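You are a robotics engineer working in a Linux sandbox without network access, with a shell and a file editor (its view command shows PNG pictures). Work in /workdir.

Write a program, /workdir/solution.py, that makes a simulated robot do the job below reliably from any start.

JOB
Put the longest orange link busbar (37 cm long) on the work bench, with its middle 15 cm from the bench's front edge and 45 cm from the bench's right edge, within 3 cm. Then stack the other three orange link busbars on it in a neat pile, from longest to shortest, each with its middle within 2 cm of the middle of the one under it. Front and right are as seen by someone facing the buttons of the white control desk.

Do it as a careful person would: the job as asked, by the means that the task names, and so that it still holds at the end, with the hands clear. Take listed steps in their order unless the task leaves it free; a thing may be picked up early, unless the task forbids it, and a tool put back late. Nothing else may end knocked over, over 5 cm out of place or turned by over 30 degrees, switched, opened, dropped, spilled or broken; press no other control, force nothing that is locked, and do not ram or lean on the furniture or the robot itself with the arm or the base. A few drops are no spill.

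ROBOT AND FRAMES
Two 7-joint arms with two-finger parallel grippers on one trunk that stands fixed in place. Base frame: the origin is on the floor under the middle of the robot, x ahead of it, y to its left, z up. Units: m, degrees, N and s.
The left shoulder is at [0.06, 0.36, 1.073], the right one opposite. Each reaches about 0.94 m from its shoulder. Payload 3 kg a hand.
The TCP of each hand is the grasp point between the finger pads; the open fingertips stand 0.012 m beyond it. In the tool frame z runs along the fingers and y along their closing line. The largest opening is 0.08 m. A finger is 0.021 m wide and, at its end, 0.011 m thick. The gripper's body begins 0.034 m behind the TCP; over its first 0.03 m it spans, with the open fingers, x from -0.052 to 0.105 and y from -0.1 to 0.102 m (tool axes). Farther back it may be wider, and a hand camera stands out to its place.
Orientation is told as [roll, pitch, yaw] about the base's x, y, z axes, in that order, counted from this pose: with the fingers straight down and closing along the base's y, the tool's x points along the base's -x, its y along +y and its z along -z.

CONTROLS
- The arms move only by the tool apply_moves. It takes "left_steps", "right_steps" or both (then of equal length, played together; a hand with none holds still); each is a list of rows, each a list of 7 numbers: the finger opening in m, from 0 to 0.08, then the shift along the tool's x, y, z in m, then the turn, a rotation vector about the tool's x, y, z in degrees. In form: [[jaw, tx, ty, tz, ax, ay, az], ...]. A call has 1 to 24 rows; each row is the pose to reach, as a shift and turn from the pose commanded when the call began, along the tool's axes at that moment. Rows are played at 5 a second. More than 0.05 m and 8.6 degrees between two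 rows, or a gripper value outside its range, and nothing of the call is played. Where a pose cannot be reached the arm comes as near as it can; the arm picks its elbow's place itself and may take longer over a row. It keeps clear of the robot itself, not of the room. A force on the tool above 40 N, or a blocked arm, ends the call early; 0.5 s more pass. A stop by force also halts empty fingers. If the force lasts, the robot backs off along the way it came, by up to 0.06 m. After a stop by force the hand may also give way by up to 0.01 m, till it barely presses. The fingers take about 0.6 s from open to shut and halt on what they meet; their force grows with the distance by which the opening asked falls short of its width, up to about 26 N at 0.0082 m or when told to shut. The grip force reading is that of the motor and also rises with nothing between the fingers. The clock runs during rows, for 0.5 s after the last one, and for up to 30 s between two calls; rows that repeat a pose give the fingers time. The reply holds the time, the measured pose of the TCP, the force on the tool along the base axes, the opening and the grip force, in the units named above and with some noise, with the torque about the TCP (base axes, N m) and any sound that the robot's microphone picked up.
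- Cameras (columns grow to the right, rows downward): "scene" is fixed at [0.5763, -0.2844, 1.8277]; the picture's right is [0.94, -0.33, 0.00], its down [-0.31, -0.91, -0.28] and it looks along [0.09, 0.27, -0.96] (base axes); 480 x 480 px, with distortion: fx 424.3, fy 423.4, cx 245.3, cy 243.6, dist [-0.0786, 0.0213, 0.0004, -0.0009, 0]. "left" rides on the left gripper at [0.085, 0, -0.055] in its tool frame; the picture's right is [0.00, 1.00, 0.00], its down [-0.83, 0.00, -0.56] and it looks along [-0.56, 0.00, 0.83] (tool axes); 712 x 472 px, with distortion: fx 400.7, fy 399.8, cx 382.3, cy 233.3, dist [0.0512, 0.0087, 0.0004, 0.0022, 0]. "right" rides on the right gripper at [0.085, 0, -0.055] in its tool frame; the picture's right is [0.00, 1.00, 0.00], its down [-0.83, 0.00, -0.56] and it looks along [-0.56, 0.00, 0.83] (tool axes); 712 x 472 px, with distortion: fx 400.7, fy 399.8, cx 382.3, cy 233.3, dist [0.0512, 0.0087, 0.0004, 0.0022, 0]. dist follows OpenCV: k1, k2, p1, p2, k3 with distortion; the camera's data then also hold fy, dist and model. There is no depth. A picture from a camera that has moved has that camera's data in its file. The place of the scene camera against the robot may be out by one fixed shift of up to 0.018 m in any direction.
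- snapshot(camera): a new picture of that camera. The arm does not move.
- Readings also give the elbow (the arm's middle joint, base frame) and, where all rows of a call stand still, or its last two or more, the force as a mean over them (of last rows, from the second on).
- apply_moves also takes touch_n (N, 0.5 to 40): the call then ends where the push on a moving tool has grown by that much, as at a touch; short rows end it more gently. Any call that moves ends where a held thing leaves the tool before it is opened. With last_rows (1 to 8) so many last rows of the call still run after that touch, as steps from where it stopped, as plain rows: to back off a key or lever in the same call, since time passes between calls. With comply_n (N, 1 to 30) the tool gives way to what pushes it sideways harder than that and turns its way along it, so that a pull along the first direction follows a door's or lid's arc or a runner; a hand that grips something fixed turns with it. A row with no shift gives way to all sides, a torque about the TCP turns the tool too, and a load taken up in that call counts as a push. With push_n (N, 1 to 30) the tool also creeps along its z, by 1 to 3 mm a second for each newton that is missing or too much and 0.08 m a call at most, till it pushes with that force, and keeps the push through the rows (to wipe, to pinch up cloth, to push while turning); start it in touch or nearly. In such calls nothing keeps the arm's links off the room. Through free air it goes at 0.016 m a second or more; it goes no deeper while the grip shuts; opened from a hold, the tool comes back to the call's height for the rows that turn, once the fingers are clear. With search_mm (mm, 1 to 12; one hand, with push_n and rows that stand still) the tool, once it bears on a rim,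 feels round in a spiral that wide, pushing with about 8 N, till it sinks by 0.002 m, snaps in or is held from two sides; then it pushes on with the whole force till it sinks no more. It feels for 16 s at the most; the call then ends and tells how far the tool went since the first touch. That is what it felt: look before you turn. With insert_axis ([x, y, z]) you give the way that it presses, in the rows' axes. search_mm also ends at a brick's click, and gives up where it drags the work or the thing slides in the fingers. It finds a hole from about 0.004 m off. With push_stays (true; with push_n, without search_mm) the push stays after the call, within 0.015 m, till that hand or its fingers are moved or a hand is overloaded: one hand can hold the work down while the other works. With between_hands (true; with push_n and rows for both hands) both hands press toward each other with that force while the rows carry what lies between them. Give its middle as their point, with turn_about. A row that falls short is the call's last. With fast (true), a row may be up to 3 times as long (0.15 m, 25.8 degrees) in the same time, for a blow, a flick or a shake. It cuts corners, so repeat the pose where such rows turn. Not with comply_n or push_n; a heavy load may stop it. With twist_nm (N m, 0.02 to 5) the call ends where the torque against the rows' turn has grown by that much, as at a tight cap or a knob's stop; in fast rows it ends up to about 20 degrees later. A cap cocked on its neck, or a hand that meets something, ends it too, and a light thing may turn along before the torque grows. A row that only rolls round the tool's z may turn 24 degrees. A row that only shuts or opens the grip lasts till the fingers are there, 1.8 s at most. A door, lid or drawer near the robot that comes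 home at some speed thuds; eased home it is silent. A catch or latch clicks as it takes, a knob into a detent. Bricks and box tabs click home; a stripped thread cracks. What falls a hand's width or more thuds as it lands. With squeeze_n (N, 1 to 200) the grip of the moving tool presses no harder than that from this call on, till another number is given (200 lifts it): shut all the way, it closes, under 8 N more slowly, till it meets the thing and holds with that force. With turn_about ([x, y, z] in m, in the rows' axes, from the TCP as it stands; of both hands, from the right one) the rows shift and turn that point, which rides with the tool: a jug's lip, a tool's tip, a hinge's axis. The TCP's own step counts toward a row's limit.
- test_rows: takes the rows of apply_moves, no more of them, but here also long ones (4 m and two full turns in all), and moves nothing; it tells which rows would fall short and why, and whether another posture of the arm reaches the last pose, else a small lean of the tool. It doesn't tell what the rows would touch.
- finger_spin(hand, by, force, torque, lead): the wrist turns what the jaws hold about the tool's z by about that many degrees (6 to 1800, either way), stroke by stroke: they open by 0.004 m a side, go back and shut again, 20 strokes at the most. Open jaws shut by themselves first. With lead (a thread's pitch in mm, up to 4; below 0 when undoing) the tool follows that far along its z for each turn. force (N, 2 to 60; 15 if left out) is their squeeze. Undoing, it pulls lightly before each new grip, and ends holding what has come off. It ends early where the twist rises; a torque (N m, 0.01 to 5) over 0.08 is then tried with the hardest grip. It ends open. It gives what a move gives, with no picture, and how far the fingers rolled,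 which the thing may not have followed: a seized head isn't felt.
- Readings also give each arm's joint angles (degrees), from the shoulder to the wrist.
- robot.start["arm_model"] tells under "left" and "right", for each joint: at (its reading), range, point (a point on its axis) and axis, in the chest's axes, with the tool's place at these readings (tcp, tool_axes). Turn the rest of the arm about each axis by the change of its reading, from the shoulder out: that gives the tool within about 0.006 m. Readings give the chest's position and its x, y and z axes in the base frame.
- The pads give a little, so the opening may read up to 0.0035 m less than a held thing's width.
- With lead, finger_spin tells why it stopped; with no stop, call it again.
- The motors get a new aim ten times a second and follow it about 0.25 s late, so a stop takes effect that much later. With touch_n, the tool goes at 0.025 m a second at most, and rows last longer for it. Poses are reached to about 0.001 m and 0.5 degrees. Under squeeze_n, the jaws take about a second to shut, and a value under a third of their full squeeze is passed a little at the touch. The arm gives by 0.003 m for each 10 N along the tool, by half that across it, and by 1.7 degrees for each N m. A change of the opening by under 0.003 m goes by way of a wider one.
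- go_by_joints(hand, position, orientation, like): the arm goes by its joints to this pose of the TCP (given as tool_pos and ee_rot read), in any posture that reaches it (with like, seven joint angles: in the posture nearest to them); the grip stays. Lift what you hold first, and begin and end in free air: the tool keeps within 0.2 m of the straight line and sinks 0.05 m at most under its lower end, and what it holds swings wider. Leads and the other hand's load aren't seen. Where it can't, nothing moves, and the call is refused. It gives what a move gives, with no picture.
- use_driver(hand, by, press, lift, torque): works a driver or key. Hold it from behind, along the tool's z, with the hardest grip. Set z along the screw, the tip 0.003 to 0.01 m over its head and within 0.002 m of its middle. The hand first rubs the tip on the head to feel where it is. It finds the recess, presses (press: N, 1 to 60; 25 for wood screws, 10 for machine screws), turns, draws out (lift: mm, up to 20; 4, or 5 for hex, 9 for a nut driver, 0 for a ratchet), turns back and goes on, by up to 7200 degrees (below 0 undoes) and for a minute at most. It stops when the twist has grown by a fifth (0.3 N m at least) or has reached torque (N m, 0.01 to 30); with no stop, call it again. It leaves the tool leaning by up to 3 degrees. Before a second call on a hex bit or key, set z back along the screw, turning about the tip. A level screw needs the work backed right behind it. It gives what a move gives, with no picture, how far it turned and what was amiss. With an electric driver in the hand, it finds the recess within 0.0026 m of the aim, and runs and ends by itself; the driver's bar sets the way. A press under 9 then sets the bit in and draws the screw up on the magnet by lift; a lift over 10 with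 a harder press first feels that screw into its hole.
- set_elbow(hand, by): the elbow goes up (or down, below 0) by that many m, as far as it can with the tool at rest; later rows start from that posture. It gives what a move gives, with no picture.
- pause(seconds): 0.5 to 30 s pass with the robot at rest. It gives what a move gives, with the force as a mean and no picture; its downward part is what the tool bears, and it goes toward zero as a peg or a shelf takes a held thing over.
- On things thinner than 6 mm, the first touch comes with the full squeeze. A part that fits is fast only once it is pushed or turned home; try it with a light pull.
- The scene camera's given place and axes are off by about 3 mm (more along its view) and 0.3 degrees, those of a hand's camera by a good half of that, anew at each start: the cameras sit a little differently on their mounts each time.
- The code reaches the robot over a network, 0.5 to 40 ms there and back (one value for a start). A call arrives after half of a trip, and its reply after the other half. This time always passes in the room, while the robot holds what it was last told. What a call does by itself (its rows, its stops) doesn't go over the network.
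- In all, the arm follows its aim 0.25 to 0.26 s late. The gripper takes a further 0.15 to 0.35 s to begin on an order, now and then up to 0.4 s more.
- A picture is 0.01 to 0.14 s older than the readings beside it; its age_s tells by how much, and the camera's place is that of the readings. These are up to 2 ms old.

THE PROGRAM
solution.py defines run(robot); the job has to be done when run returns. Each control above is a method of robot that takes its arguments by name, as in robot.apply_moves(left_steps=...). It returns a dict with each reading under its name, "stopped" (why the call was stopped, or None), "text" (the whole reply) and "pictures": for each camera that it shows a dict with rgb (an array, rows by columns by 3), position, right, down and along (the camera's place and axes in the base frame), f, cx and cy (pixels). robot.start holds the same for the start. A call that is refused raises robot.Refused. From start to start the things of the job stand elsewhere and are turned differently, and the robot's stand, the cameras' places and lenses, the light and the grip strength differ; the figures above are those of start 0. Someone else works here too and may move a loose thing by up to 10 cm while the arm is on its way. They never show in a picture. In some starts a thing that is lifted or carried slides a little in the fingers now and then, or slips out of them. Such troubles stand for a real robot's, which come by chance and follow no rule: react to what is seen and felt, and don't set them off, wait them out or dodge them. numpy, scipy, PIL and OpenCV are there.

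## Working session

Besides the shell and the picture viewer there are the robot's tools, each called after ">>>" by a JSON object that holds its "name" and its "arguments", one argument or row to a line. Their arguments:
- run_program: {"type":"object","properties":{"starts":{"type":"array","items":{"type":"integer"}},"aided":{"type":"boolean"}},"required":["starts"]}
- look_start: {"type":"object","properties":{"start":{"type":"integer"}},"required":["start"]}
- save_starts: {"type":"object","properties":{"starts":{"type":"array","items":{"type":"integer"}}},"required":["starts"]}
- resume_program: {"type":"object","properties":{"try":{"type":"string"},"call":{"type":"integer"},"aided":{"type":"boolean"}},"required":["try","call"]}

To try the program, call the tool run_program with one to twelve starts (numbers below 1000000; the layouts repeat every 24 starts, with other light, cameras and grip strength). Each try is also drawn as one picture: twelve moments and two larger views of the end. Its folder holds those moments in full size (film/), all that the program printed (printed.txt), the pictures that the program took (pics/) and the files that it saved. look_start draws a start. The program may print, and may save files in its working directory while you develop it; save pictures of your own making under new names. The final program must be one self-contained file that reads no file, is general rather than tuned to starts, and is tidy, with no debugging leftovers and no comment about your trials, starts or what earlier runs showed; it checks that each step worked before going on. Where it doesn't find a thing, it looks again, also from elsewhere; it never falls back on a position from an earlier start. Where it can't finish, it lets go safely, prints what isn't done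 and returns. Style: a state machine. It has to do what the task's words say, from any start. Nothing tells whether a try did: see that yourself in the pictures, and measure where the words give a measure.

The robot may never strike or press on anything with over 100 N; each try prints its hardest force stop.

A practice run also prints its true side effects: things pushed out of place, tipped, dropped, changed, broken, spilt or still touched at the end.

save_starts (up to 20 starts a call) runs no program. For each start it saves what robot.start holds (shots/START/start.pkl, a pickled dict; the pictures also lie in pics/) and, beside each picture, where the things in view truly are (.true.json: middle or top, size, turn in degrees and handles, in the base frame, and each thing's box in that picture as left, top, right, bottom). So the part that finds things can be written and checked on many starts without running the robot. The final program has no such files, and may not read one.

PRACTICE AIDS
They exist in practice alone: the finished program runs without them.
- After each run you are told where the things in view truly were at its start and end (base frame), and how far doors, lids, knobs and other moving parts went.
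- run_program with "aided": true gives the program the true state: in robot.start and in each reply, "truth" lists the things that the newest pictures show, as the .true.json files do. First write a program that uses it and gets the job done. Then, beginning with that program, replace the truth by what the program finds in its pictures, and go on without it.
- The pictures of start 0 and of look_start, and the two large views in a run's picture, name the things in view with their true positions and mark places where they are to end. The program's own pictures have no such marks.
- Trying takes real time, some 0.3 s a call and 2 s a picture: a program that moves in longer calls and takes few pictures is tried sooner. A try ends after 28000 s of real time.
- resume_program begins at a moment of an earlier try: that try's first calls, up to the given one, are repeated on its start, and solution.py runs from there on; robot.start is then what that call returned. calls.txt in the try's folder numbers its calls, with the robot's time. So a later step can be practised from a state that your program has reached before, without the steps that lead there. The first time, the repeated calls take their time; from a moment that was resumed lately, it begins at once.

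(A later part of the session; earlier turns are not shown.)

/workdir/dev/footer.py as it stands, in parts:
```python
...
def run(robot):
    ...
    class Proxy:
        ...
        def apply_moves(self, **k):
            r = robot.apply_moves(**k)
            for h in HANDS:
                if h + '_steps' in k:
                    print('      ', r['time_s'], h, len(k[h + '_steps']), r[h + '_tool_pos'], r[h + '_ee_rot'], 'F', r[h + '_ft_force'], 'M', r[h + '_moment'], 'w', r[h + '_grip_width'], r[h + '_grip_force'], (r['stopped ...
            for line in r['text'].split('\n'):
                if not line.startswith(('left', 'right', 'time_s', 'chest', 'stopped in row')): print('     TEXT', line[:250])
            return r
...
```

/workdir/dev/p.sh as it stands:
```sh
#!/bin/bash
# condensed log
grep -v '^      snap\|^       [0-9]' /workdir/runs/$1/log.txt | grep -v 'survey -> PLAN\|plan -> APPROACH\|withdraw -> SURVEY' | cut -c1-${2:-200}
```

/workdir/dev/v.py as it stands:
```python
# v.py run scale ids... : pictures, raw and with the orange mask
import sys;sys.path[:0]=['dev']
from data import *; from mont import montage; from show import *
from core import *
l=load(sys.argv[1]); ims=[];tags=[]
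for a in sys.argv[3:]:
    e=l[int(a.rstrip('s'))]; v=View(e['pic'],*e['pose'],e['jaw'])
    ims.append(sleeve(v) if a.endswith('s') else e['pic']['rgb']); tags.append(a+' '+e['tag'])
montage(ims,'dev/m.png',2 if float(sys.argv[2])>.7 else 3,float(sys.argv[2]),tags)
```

```bash
cd /workdir && sed -i 's/| sed -e .*| uniq/| sed -E "s\/0\\.(368|328|288|248):\/\\1:\/g; s\/0\\.([0-9]{3})[0-9]?\/.\\1\/g" | uniq/' dev/q.sh; cat dev/q.sh; echo 9; dev/q.sh 015_start9 'INJECT .288' 12; echo 17;  dev/q.sh 015_start17 'INJECT .288' 14; echo 20; dev/q.sh 015_start20 'INJECT .248' 8; echo 23; dev/q.sh 015_start23 'INJECT .288' 26
```

```text
#!/bin/bash
# very condensed log: q.sh RUN [from-pattern] [lines]
dev/p.sh $1 400 | grep -v 'cpu [0-9.]*$\|HOLD\| AT ' | sed -E "s/0\.(368|328|288|248):/\1:/g; s/0\.([0-9]{3})[0-9]?/.\1/g" | uniq | awk -v p="${2:-BENCH}" '$0~p{f=1} f' | head -${3:-60} | cut -c1-170
9
INJECT .288 aside .006 along -.047 yaw 0.8
   TRUTH moved .288 ([.647, -.167, .894], -89.0, 0) -> ([.703, -.215, 0.88], -88.0, 0) snap 167
   BARS 248:(.731,.216,55.9,L0) 368:(.706,-.163,90.7,L0) 328:(.706,-.164,90.8,L1) 288:(.702,-.215,91.4,L2) piled 2
Not done: the tries ran out. Busbars that are not in their place: 29 cm, 25 cm.
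17
INJECT .288 aside .023 along .004 yaw -1.7
   TRUTH moved .288 ([.649, -.214, .895], -89.0, 0) -> ([.684, -.208, .864], -90.0, 0) snap 56
   BARS 248:(.726,.148,90.0,L0) 368:(.708,-.212,90.5,L0) 328:(.709,-.212,90.9,L1) 288:(.682,-.208,89.8,L0) piled 2
   MOVE right 0.0 0.06 DRAG  288:(.682,-.208,89.8,L0) -> 288:(.647,-.211,89.8,L0) => 288:(.647,-.211,89.8,L0)
No grip: the bar is not where it was seen before.
   BARS 248:(.726,.148,90.0,L0) 368:(.708,-.212,90.5,L0) 328:(.709,-.212,90.9,L1) 288:(.682,-.208,89.8,L0) piled 2
   MOVE right 0.0 0.06 DRAG  288:(.682,-.208,89.8,L0) -> 288:(.647,-.211,89.8,L0) => 288:(.647,-.211,89.8,L0)
No grip: the bar is not where it was seen before.
   BARS 248:(.726,.148,90.0,L0) 368:(.708,-.212,90.5,L0) 328:(.709,-.212,90.9,L1) 288:(.681,-.208,90.1,L0) piled 2
   MOVE right 0.0 0.06 DRAG  288:(.681,-.208,90.1,L0) -> 288:(.647,-.211,90.1,L0) => 288:(.647,-.211,90.1,L0)
No grip: the bar is not where it was seen before.
   BARS 248:(.726,.148,90.0,L0) 368:(.708,-.212,90.5,L0) 328:(.709,-.212,90.9,L1) 288:(.681,-.209,89.8,L0) piled 2
   MOVE right -0.02 0.06 DRAG  288:(.681,-.209,89.8,L0) -> 288:(.647,-.211,89.8,L0) => 288:(.647,-.211,89.8,L0)
   TRUTH moved .288 ([.684, -.208, .864], -90.0, 0) -> ([.651, -.211, .864], -90.0, 0) snap 72
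20
INJECT .248 aside .010 along .001 yaw -2.6
   TRUTH moved .248 ([.702, -.158, .901], -90.0, 0) -> ([0.74, -.157, .871], -93.0, 90) snap 80
   SHORT {'right': (array([ 0.69 , -.389,  1.28 ]), 0, array([ .691, -.386,  1.2739]), [-2.4, 17.5, -0.1, 65.1, 0.1, 97.3, -6.0]), 'left': (array([.688, .071, 1.28 ]), 0,
   BARS 368:(.760,-.157,89.9,L0) 328:(.760,-.159,89.8,L1) 288:(.761,-.157,90.0,L2) piled 3
   SHORT {'right': (array([ 0.69 , -.389,  1.28 ]), 0, array([ .690, -.389,  1.2806]), [0.4, 18.1, -4.2, 63.3, 1.5, 98.6, -3.4]), 'left': (array([.688, .071, 1.28 ]), 0, 
   BARS 368:(.760,-.157,89.9,L0) 328:(.760,-.159,89.8,L1) 288:(.761,-.157,90.0,L2) piled 3
   SHORT {'right': (array([ 0.69 , -.389,  1.28 ]), 0, array([ .689, -.390,  1.2796]), [2.6, 17.7, -7.1, 64.0, 2.3, 98.4, -4.1]), 'left': (array([.688, .071, 1.28 ]), 0, 
   BARS 368:(.760,-.157,89.9,L0) 328:(.760,-.159,89.8,L1) 288:(.761,-.157,90.0,L2) piled 3
23
INJECT .288 aside .012 along -.006 yaw 1.0
     TEXT stops so far: 1, the hardest at 40 N
   TRUTH moved .288 ([.647, -0.22, .893], -90.0, 0) -> ([0.68, -.225, .871], -90.0, 90) snap 39
   BARS 248:(.754,.200,85.5,L0) 368:(.707,-.217,90.1,L0) 328:(.707,-.216,90.1,L1) 288:(.686,-.229,89.6,L0,DOWN) piled 2
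   MOVE right 0.0 0.06 DRAG  288:(.686,-.229,89.6,L0,DOWN) -> 288:(.647,-.237,89.6,L0,DOWN) => 288:(.647,-.237,89.6,L0,DOWN)
     TEXT stops so far: 1, the hardest at 40 N
   BARS 248:(.754,.200,85.5,L0) 368:(.707,-.217,90.1,L0) 328:(.707,-.216,90.1,L1) 288:(.686,-.228,89.8,L0,DOWN) piled 2
   MOVE right 0.0 0.06 DRAG  288:(.686,-.228,89.8,L0,DOWN) -> 288:(.647,-.237,89.8,L0,DOWN) => 288:(.647,-.237,89.8,L0,DOWN)
     TEXT stops so far: 1, the hardest at 40 N
   BARS 248:(.754,.200,85.5,L0) 368:(.707,-.217,90.1,L0) 328:(.707,-.216,90.1,L1) 288:(.685,-.229,89.7,L0,DOWN) piled 2
   MOVE right 0.0 0.06 DRAG  288:(.685,-.229,89.7,L0,DOWN) -> 288:(.647,-.237,89.7,L0,DOWN) => 288:(.647,-.237,89.7,L0,DOWN)
     TEXT stops so far: 1, the hardest at 40 N
   BARS 248:(.754,.200,85.5,L0) 368:(.707,-.217,90.1,L0) 328:(.707,-.216,90.1,L1) 288:(.685,-.229,89.7,L0,DOWN) piled 2
   MOVE right 0.0 0.06 DRAG  288:(.685,-.229,89.7,L0,DOWN) -> 288:(.647,-.237,89.7,L0,DOWN) => 288:(.647,-.237,89.7,L0,DOWN)
     TEXT stops so far: 1, the hardest at 40 N
   BARS 248:(.754,.200,85.5,L0) 368:(.707,-.217,90.1,L0) 328:(.707,-.216,90.1,L1) 288:(.685,-.229,89.8,L0,DOWN) piled 2
   MOVE right 0.0 0.06 DRAG  288:(.685,-.229,89.8,L0,DOWN) -> 288:(.647,-.237,89.8,L0,DOWN) => 288:(.647,-.237,89.8,L0,DOWN)
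     TEXT stops so far: 1, the hardest at 40 N
   BARS 248:(.754,.200,85.5,L0) 368:(.707,-.217,90.1,L0) 328:(.707,-.216,90.1,L1) 288:(.685,-.228,89.6,L0,DOWN) piled 2
   MOVE right 0.0 0.06 DRAG  288:(.685,-.228,89.6,L0,DOWN) -> 288:(.647,-.237,89.6,L0,DOWN) => 288:(.647,-.237,89.6,L0,DOWN)
     TEXT stops so far: 1, the hardest at 40 N
   BARS 248:(.754,.200,85.5,L0) 368:(.707,-.217,90.1,L0) 328:(.707,-.216,90.1,L1) 288:(.686,-.228,89.9,L0,DOWN) piled 2
   MOVE right 0.0 0.06 DRAG  288:(.686,-.228,89.9,L0,DOWN) -> 288:(.647,-.237,89.9,L0,DOWN) => 288:(.647,-.237,89.9,L0,DOWN)
     TEXT stops so far: 1, the hardest at 40 N
   BARS 248:(.754,.200,85.5,L0) 368:(.707,-.217,90.1,L0) 328:(.707,-.216,90.1,L1) 288:(.685,-.229,89.7,L0,DOWN) piled 2
   MOVE right 0.0 0.06 DRAG  288:(.685,-.229,89.7,L0,DOWN) -> 288:(.647,-.237,89.7,L0,DOWN) => 288:(.647,-.237,89.7,L0,DOWN)
```

```bash
cd /workdir && sed -i "s/grep -v 'cpu/grep -v 'TEXT stops\\\\|cpu/" dev/q.sh; echo 9; dev/q.sh 015_start9 'INJECT .328' 14; echo 17;  dev/q.sh 015_start17 'INJECT .288' 40 | tail -27; echo; grep -h "force on the tool\|above 40\|blocked" runs/015_start23/log.txt runs/015_start3/log.txt | grep -v "changed by as much" | cut -c1-250; grep -A16 "DRAG" runs/015_start23/log.txt | grep -v snap | sed -n 18,36p | cut -c1-200
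```

```text
9
INJECT .328 aside -.018 along -.007 yaw 1.7
   TRUTH moved .328 ([.765, -.165, .885], -90.0, 1) -> ([.738, -.172, .871], -88.0, 90) snap 17
   BARS 288:(.625,.200,90.0,L0) 248:(.731,.216,55.9,L0) 368:(.706,-.163,90.7,L0) 328:(.741,-.170,92.3,L0,DOWN) piled 1
   MOVE right 0.0 0.06 DRAG  328:(.741,-.170,92.3,L0,DOWN) -> 328:(.775,-.163,92.3,L0,DOWN) => 328:(.775,-.163,92.3,L0,DOWN)
No grip: the bar is not where it was seen before.
   BARS 288:(.625,.200,90.0,L0) 248:(.731,.216,55.9,L0) 368:(.706,-.163,90.7,L0) 328:(.740,-.171,92.2,L0,DOWN) piled 1
   MOVE right 0.0 0.06 DRAG  328:(.740,-.171,92.2,L0,DOWN) -> 328:(.775,-.163,92.2,L0,DOWN) => 328:(.775,-.163,92.2,L0,DOWN)
No grip: the bar is not where it was seen before.
   BARS 288:(.625,.200,90.0,L0) 248:(.731,.216,55.9,L0) 368:(.706,-.163,90.7,L0) 328:(.741,-.171,92.3,L0,DOWN) piled 1
   MOVE right 0.0 0.06 DRAG  328:(.741,-.171,92.3,L0,DOWN) -> 328:(.775,-.163,92.3,L0,DOWN) => 328:(.775,-.163,92.3,L0,DOWN)
No grip: the bar is not where it was seen before.
   BARS 288:(.625,.200,90.0,L0) 248:(.731,.216,55.9,L0) 368:(.706,-.163,90.7,L0) 328:(.741,-.171,92.4,L0,DOWN) piled 1
   MOVE right -0.02 0.06 DRAG  328:(.741,-.171,92.4,L0,DOWN) -> 328:(.775,-.163,92.4,L0,DOWN) => 328:(.775,-.163,92.4,L0,DOWN)
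No grip: the bar is not where it was seen before.
17
   TRUTH moved .288 ([.684, -.208, .864], -90.0, 0) -> ([.651, -.211, .864], -90.0, 0) snap 72
   BARS 248:(.726,.148,90.0,L0) 368:(.708,-.212,90.5,L0) 328:(.709,-.212,90.9,L1) 288:(.649,-.212,90.0,L0) piled 2
   MOVE right 0.0 0.04   288:(.649,-.212,90.0,L0) -> 288:(.649,-.213,90.9,L2) => 288:(.709,-.212,90.9,L2)
The bar slipped out of the fingers.
   TRUTH moved .288 ([.649, -.217, .895], -90.0, 1) -> ([.686, -.215, .864], -90.0, 0) snap 78
   BARS 248:(.726,.148,90.0,L0) 368:(.708,-.212,90.5,L0) 328:(.709,-.212,90.9,L1) 288:(.683,-.216,90.6,L0) piled 2
   MOVE right -0.01 0.06 DRAG  288:(.683,-.216,90.6,L0) -> 288:(.647,-.211,90.6,L0) => 288:(.647,-.211,90.6,L0)
No grip: the bar is not where it was seen before.
   BARS 248:(.726,.148,90.0,L0) 368:(.708,-.212,90.5,L0) 328:(.709,-.212,90.9,L1) 288:(.683,-.215,90.6,L0) piled 2
   MOVE right -0.01 0.06 DRAG  288:(.683,-.215,90.6,L0) -> 288:(.647,-.211,90.6,L0) => 288:(.647,-.211,90.6,L0)
   BARS 248:(.726,.148,90.0,L0) 368:(.708,-.212,90.5,L0) 328:(.709,-.212,90.9,L1) 288:(.682,-.213,90.9,L0,DOWN) piled 2
   MOVE right -0.01 0.06 DRAG  288:(.682,-.213,90.9,L0,DOWN) -> 288:(.647,-.211,90.9,L0,DOWN) => 288:(.647,-.211,90.9,L0,DOWN)
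   BARS 248:(.726,.148,90.0,L0) 368:(.708,-.212,90.5,L0) 328:(.709,-.212,90.9,L1) 288:(.684,-.215,90.6,L0) piled 2
   MOVE right -0.01 0.06 DRAG  288:(.684,-.215,90.6,L0) -> 288:(.647,-.211,90.6,L0) => 288:(.647,-.211,90.6,L0)
   BARS 248:(.726,.148,90.0,L0) 368:(.708,-.212,90.5,L0) 328:(.709,-.212,90.9,L1) 288:(.681,-.213,90.6,L0,DOWN) piled 2
   MOVE right -0.01 0.06 DRAG  288:(.681,-.213,90.6,L0,DOWN) -> 288:(.647,-.211,90.6,L0,DOWN) => 288:(.647,-.211,90.6,L0,DOWN)
   BARS 248:(.726,.148,90.0,L0) 368:(.708,-.212,90.5,L0) 328:(.709,-.212,90.9,L1) 288:(.684,-.215,90.6,L0) piled 2
   MOVE right -0.01 0.06 DRAG  288:(.684,-.215,90.6,L0) -> 288:(.647,-.211,90.6,L0) => 288:(.647,-.211,90.6,L0)
   BARS 248:(.726,.148,90.0,L0) 368:(.708,-.212,90.5,L0) 328:(.709,-.212,90.9,L1) 288:(.682,-.213,90.6,L0,DOWN) piled 2
   MOVE right -0.01 0.06 DRAG  288:(.682,-.213,90.6,L0,DOWN) -> 288:(.647,-.211,90.6,L0,DOWN) => 288:(.647,-.211,90.6,L0,DOWN)
   BARS 248:(.726,.148,90.0,L0) 368:(.708,-.212,90.5,L0) 328:(.709,-.212,90.9,L1) 288:(.684,-.215,90.6,L0) piled 2
   MOVE right -0.01 0.06 DRAG  288:(.684,-.215,90.6,L0) -> 288:(.647,-.211,90.6,L0) => 288:(.647,-.211,90.6,L0)
   BARS 248:(.726,.148,90.0,L0) 368:(.708,-.212,90.5,L0) 328:(.709,-.212,90.9,L1) 288:(.681,-.213,90.6,L0,DOWN) piled 2
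   MOVE right -0.01 0.06 DRAG  288:(.681,-.213,90.6,L0,DOWN) -> 288:(.647,-.211,90.6,L0,DOWN) => 288:(.647,-.211,90.6,L0,DOWN)
   BARS 248:(.726,.148,90.0,L0) 368:(.708,-.212,90.5,L0) 328:(.709,-.212,90.9,L1) 288:(.684,-.214,90.6,L0) piled 2
   MOVE right -0.01 0.06 DRAG  288:(.684,-.214,90.6,L0) -> 288:(.647,-.211,90.6,L0) => 288:(.647,-.211,90.6,L0)
   BARS 248:(.726,.148,90.0,L0) 368:(.708,-.212,90.5,L0) 328:(.709,-.212,90.9,L1) 288:(.681,-.213,90.9,L0,DOWN) piled 2

       89.0 right 16 [0.7667, -0.184, 0.8797] [0.0, 0.0, 0.3] F [-0.5, -1.0, 1.0] M [-0.02, -0.01, -0.01] w 0.0599 0.0 stopped in row 14 (right hand): the force on the tool passed its limit at 40 N (the readings are from after th
       548.9 right 6 [0.627, -0.0513, 1.0662] [-0.3, -0.3, 90.4] F [0.0, 0.3, -2.3] M [0.03, 0.02, -0.03] w 0.0219 6.8 stopped in row 4 (right hand): the force on the tool passed its limit at 50 N (the readings are from after the
[94.4] survey -> PLAN cpu 2.3
--
   MOVE right 0.0 0.06 DRAG  0.328:(0.7493,-0.2007,90.0,L0) -> 0.328:(0.7773,-0.1966,90.0,L0) => 0.328:(0.7773,-0.1966,90.0,L0)
       100.7 right 11 [0.7485, -0.2004, 0.989] [0.1, 0.1, 0.1] F [-0.1, 0.3, 0.3] M [0.04, -0.01, 0.02] w 0.06 0.1 
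       100.7 left 11 [0.4002, 0.4987, 1.2616] [0.0, 0.0, 0.0] F [-0.7, 0.5, 0.2] M [0.0, -0.02, 0.03] w 0.0803 0.2 
     TEXT stops so far: 1, the hardest at 40 N
       102.3 right 4 [0.752, -0.198, 0.9077] [0.1, -0.2, -0.4] F [-0.1, -0.5, 0.3] M [0.02, -0.02, 0.0] w 0.06 0.1 
     TEXT stops so far: 1, the hardest at 40 N
[102.3] approach -> DRAG cpu 0.6
   AT 0.328:(0.7506,-0.1973,90.3,L0)
       107.0 right 20 [0.7505, -0.1979, 0.8799] [0.0, 0.0, 0.2] F [0.2, -0.4, -0.1] M [0.01, 0.01, 0.01] w 0.06 0.0 stopped in row 19 (right hand): the force on the tool changed by as much as was aske
     TEXT stops so far: 1, the hardest at 40 N
       108.0 right 2 [0.7508, -0.1974, 0.8799] [0.0, -0.1, 0.2] F [-0.7, -1.7, 4.6] M [-0.01, 0.03, -0.01] w 0.0599 0.1 
     TEXT stops so far: 1, the hardest at 40 N
       110.1 right 8 [0.7775, -0.1958, 0.8796] [0.0, 0.0, 0.8] F [-2.6, -0.4, 5.6] M [-0.02, 0.05, 0.04] w 0.0602 0.1 
     TEXT stops so far: 1, the hardest at 40 N
[110.1] drag -> WITHDRAW cpu 0.0
       112.0 right 7 [0.7774, -0.1956, 0.9886] [0.0, 0.0, 0.7] F [0.2, 0.5, 0.2] M [0.0, -0.04, -0.01] w 0.0602 0.2 
     TEXT stops so far: 1, the hardest at 40 N
```

```bash
cd /workdir && sed -i "s/'chest', 'stopped in row'/'chest', 'stopped in row', 'stops so far'/" dev/footer.py; grep -v "TEXT stops" runs/015_start23/log.txt | grep -B12 -A8 "passed its limit" | cut -c1-330 | sed 's/(0\.[0-9]*, \[0\.[0-9]*, 0\.[12][0-9]*, 0.864\], [-0-9.]*, 0)//g'; echo; grep -v "TEXT stops" runs/015_start3/log.txt | grep -B12 -A12 "passed its limit" | grep -v snap | cut -c1-200
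```

```text
   BARS 0.288:(0.6280,0.1507,89.9,L0) 0.248:(0.7547,0.2006,85.5,L0) 0.368:(0.7077,-0.2173,90.1,L0) 0.328:(0.7295,-0.2227,90.3,L0,DOWN) piled 1
[73.7] plan -> APPROACH cpu 0.6
   MOVE right 0.0 0.06 DRAG  0.328:(0.7295,-0.2227,90.3,L0,DOWN) -> 0.328:(0.7672,-0.1767,90.3,L0,DOWN) => 0.328:(0.7672,-0.1767,90.3,L0,DOWN)
       79.2 right 10 [0.7367, -0.2243, 0.9906] [-0.1, 0.1, 0.4] F [0.5, -0.2, 0.1] M [0.0, 0.01, 0.0] w 0.06 0.0 
       79.2 left 10 [0.3998, 0.4998, 1.2605] [0.0, 0.0, 0.0] F [-0.1, 0.2, 0.2] M [-0.02, 0.0, 0.0] w 0.0803 0.1 
      snap 19 right [(0.368, [0.708, -0.22, 0.864], -90.0, 0), (0.328, [0.73, -0.219, 0.868], -90.0, 22), , ]
       80.8 right 4 [0.7363, -0.2184, 0.908] [-0.1, -0.1, 0.3] F [-0.2, -0.2, 0.0] M [0.01, -0.02, -0.04] w 0.06 0.0 
      snap 20 right [(0.368, [0.708, -0.22, 0.864], -90.0, 0), (0.328, [0.73, -0.219, 0.868], -90.0, 22), , ]
[80.8] approach -> DRAG cpu 0.6
   AT 0.328:(0.7308,-0.2193,90.3,L0,DOWN)
       84.8 right 20 [0.7372, -0.2194, 0.8855] [-0.1, -0.1, 0.3] F [0.2, -0.4, -0.2] M [0.0, 0.05, 0.02] w 0.06 0.1 stopped in row 16 (right hand): the force on the tool changed by as much as was asked; the commanded pose now 
       85.8 right 2 [0.7362, -0.2191, 0.8844] [-0.1, -0.1, 0.3] F [-0.3, 0.2, 1.1] M [0.01, 0.04, 0.01] w 0.06 0.0 
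       89.0 right 16 [0.7667, -0.184, 0.8797] [0.0, 0.0, 0.3] F [-0.5, -1.0, 1.0] M [-0.02, -0.01, -0.01] w 0.0599 0.0 stopped in row 14 (right hand): the force on the tool passed its limit at 40 N (the readings are from after th
[89.0] drag -> WITHDRAW cpu 0.0
       91.0 right 7 [0.7674, -0.1831, 0.9904] [-0.1, -0.1, 0.3] F [0.2, -0.3, 0.0] M [-0.02, 0.0, -0.01] w 0.0598 0.0 
[91.0] withdraw -> SURVEY cpu 0.0
       94.4 right 11 [0.5586, -0.3, 1.2816] [0.1, 0.1, 0.1] F [0.3, 0.1, 0.3] M [-0.01, 0.01, 0.02] w 0.08 0.0 
       94.4 left 11 [0.5554, 0.2036, 1.2796] [0.0, 0.0, 0.0] F [0.2, 0.3, 0.0] M [-0.02, 0.03, 0.01] w 0.0803 0.1 
      snap 21 right [(0.368, [0.708, -0.22, 0.864], -90.0, 0), (0.328, [0.751, -0.197, 0.864], -90.0, 0), , ]
   TRUTH moved 0.328 ([0.73, -0.219, 0.868], -90.0, 22) -> ([0.751, -0.197, 0.864], -90.0, 0) snap 21
      snap 22 left [(0.368, [0.708, -0.22, 0.864], -90.0, 0), (0.328, [0.751, -0.197, 0.864], -90.0, 0), , ]

[528.8] approach -> GRIP cpu 0.5
   AT 0.248:(0.6265,-0.1445,90.3,L0,DOWN)
       534.2 right 23 [0.6261, -0.2521, 0.8719] [-0.1, -0.1, 90.1] F [0.9, -0.1, 0.2] M [0.01, 0.03, -0.02] w 0.04 0.1 stopped in row 23 (right hand): the force on the tool changed by as much as was a
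       535.2 right 2 [0.626, -0.2523, 0.8733] [-0.2, -0.1, 90.1] F [0.4, -0.8, -0.5] M [-0.03, 0.02, 0.0] w 0.04 0.0 
       538.4 right 6 [0.626, -0.2523, 0.8733] [-0.2, -0.1, 90.1] F [-0.5, -0.6, 0.7] M [-0.01, 0.01, 0.01] w 0.0218 9.7 
[538.4] grip -> TURN_OVER cpu 0.0
       542.3 right 17 [0.6266, -0.217, 1.1079] [0.1, 0.0, 90.4] F [0.7, -0.1, -1.4] M [-0.01, -0.02, -0.02] w 0.0218 9.8 
       543.6 right 4 [0.6274, -0.1857, 1.0972] [0.1, 0.0, 90.4] F [0.3, 0.1, -1.0] M [0.0, 0.01, 0.0] w 0.0218 10.1 
       545.2 right 5 [0.6279, -0.1279, 1.0929] [0.1, 0.0, 90.4] F [0.0, 0.2, -2.0] M [-0.05, 0.0, -0.03] w 0.0218 9.6 
       546.7 right 5 [0.6253, -0.0708, 1.0765] [-0.6, -0.1, 90.4] F [-0.5, 2.0, 13.7] M [0.1, 0.07, -0.01] w 0.0219 10.3 
       547.7 right 2 [0.6255, -0.0741, 1.0725] [-0.4, -0.6, 89.9] F [1.4, 3.0, 16.7] M [0.28, -0.08, -0.01] w 0.0219 10.4 
       548.9 right 6 [0.627, -0.0513, 1.0662] [-0.3, -0.3, 90.4] F [0.0, 0.3, -2.3] M [0.03, 0.02, -0.03] w 0.0219 6.8 stopped in row 4 (right hand): the force on the tool passed its limit at 50 N (th
The hand was stopped on its way; setting the bar down there.
[548.9] turn_over -> WITHDRAW cpu 0.0
       550.3 right 23 [0.627, -0.0508, 1.0657] [-0.4, -0.1, 90.4] F [0.4, -0.4, -0.2] M [0.01, -0.03, 0.01] w 0.0219 6.7 stopped in row 4 (right hand): the force on the tool changed by as much as was 
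       552.4 right 6 [0.627, -0.0508, 1.0657] [-0.4, -0.1, 90.4] F [-0.3, 0.5, -0.9] M [0.0, -0.02, 0.02] w 0.0337 0.0 
[552.4] withdraw -> SURVEY cpu 0.0
       555.8 right 14 [0.5537, -0.2443, 1.2813] [0.1, 0.0, 0.2] F [0.0, -0.5, -0.8] M [-0.02, 0.0, 0.02] w 0.08 0.0 
       555.8 left 14 [0.5552, 0.2578, 1.28] [0.0, 0.1, -0.1] F [0.1, -0.6, 0.4] M [0.0, 0.01, -0.02] w 0.0794 0.0 
[555.8] survey -> PLAN cpu 1.4
   BARS 0.368:(0.7061,-0.1628,89.9,L0) 0.328:(0.7073,-0.1616,90.0,L1) 0.288:(0.7101,-0.1621,89.9,L2) 0.248:(0.6267,0.0234,90.3,L0) piled 3
```

```bash
cd /workdir && dev/q.sh 015_start9 'INJECT .328' 200 | grep -v "^No grip\|BARS\|MOVE" | head; grep -v "TEXT stops" runs/015_start9/log.txt | grep -A8 "approach -> DRAG" | cut -c1-150 | head -24; grep -n "" runs/015_start20/log.txt | grep "snap 8[0-5] " | cut -c1-30; python3 dev/v.py 015_start20 1 80 82 80s 82s
```

```text
INJECT .328 aside -.018 along -.007 yaw 1.7
   TRUTH moved .328 ([.765, -.165, .885], -90.0, 1) -> ([.738, -.172, .871], -88.0, 90) snap 17
   SHORT {'right': (array([ 0.77 , -.174,  .892]), 2, array([ .770, -.173,  .882]), [7.1, 45.7, 10.3, 78.9, -8.8, 56.3, 16.6])}
   TRUTH moved .328 ([.738, -.172, .871], -88.0, 90) -> ([.752, -.169, .864], -88.0, 180) snap 127
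   TRUTH moved .328 ([.752, -.169, .864], -88.0, 180) -> ([.775, -.182, .864], -87.0, 180) snap 131
The hand was stopped on its way; setting the bar down there.
   TRUTH moved .328 ([.636, -.164, .864], -89.0, 180) -> ([.636, -0.14, .864], 91.0, 0) snap 142
   TRUTH moved .288 ([0.63, 0.2, .864], -90.0, 0) -> ([0.59, 0.27, .864], -90.0, 0) snap 153
   TRUTH moved .288 ([0.59, 0.27, .864], -90.0, 0) -> ([.581, .286, .864], -90.0, 0) snap 154
INJECT .288 aside .006 along -.047 yaw 0.8
[434.1] approach -> DRAG cpu 0.7
   AT 0.328:(0.7465,-0.1711,92.4,L0,DOWN)
       437.1 right 20 [0.7376, -0.1825, 0.8938] [0.0, 0.1, 2.6] F [0.5, -0.1, -0.3] M [0.01, 0.01, -0.01] w 0.0597 0.1 stopped in row 10 (right hand):
       438.0 right 2 [0.7402, -0.1811, 0.8938] [0.0, 0.0, 2.6] F [0.3, -0.1, 2.3] M [-0.04, -0.01, 0.02] w 0.0595 0.5 
       440.3 right 9 [0.7701, -0.1737, 0.8815] [0.0, 0.1, 2.1] F [0.8, 0.6, 0.0] M [-0.03, -0.01, -0.04] w 0.0599 0.0 
       441.6 right 4 [0.7702, -0.1737, 0.8827] [0.0, 0.1, 2.6] F [0.2, -0.7, 0.0] M [0.02, 0.03, -0.01] w 0.0599 0.1 
   SHORT {'right': (array([ 0.77 , -0.174,  0.892]), 2, array([ 0.7702, -0.1737,  0.8827]), [7.1, 45.7, 10.3, 78.9, -8.8, 56.3, 16.6])}
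[441.6] drag -> WITHDRAW cpu 0.0
       443.6 right 7 [0.7687, -0.1737, 0.9903] [0.1, -0.1, 2.6] F [-0.5, 0.4, -0.2] M [0.01, 0.0, 0.0] w 0.0599 0.1 
--
[452.8] approach -> DRAG cpu 0.5
   AT 0.328:(0.7507,-0.1685,92.3,L0,DOWN)
       457.3 right 19 [0.75, -0.1783, 0.8798] [0.1, -0.1, 2.0] F [-0.1, 0.8, 0.0] M [-0.02, -0.02, -0.04] w 0.0596 0.1 stopped in row 18 (right hand):
       458.2 right 2 [0.7513, -0.1786, 0.8798] [0.0, 0.1, 2.5] F [-1.3, -0.4, 3.4] M [0.11, -0.07, 0.06] w 0.0596 0.0 
       460.5 right 9 [0.7763, -0.1926, 0.8797] [0.0, 0.0, 2.1] F [-0.7, 1.7, 5.7] M [-0.03, 0.03, -0.02] w 0.0595 0.1 
[460.5] drag -> WITHDRAW cpu 0.0
       462.4 right 7 [0.7751, -0.1925, 0.9869] [0.0, 0.0, 2.1] F [1.2, 1.3, 1.0] M [-0.03, 0.01, 0.0] w 0.0594 0.0 
[462.4] withdraw -> SURVEY cpu 0.0
       465.2 right 11 [0.555, -0.2466, 1.2806] [-0.2, -0.3, 0.1] F [-1.1, 0.3, -0.1] M [0.0, -0.02, 0.0] w 0.0795 0.1 
410:      snap 80 right [(0.36
412:      snap 81 left [(0.368
415:      snap 82 right [(0.36
416:      snap 83 left [(0.368
422:      snap 84 right [(0.36
423:      snap 85 left [(0.368
```

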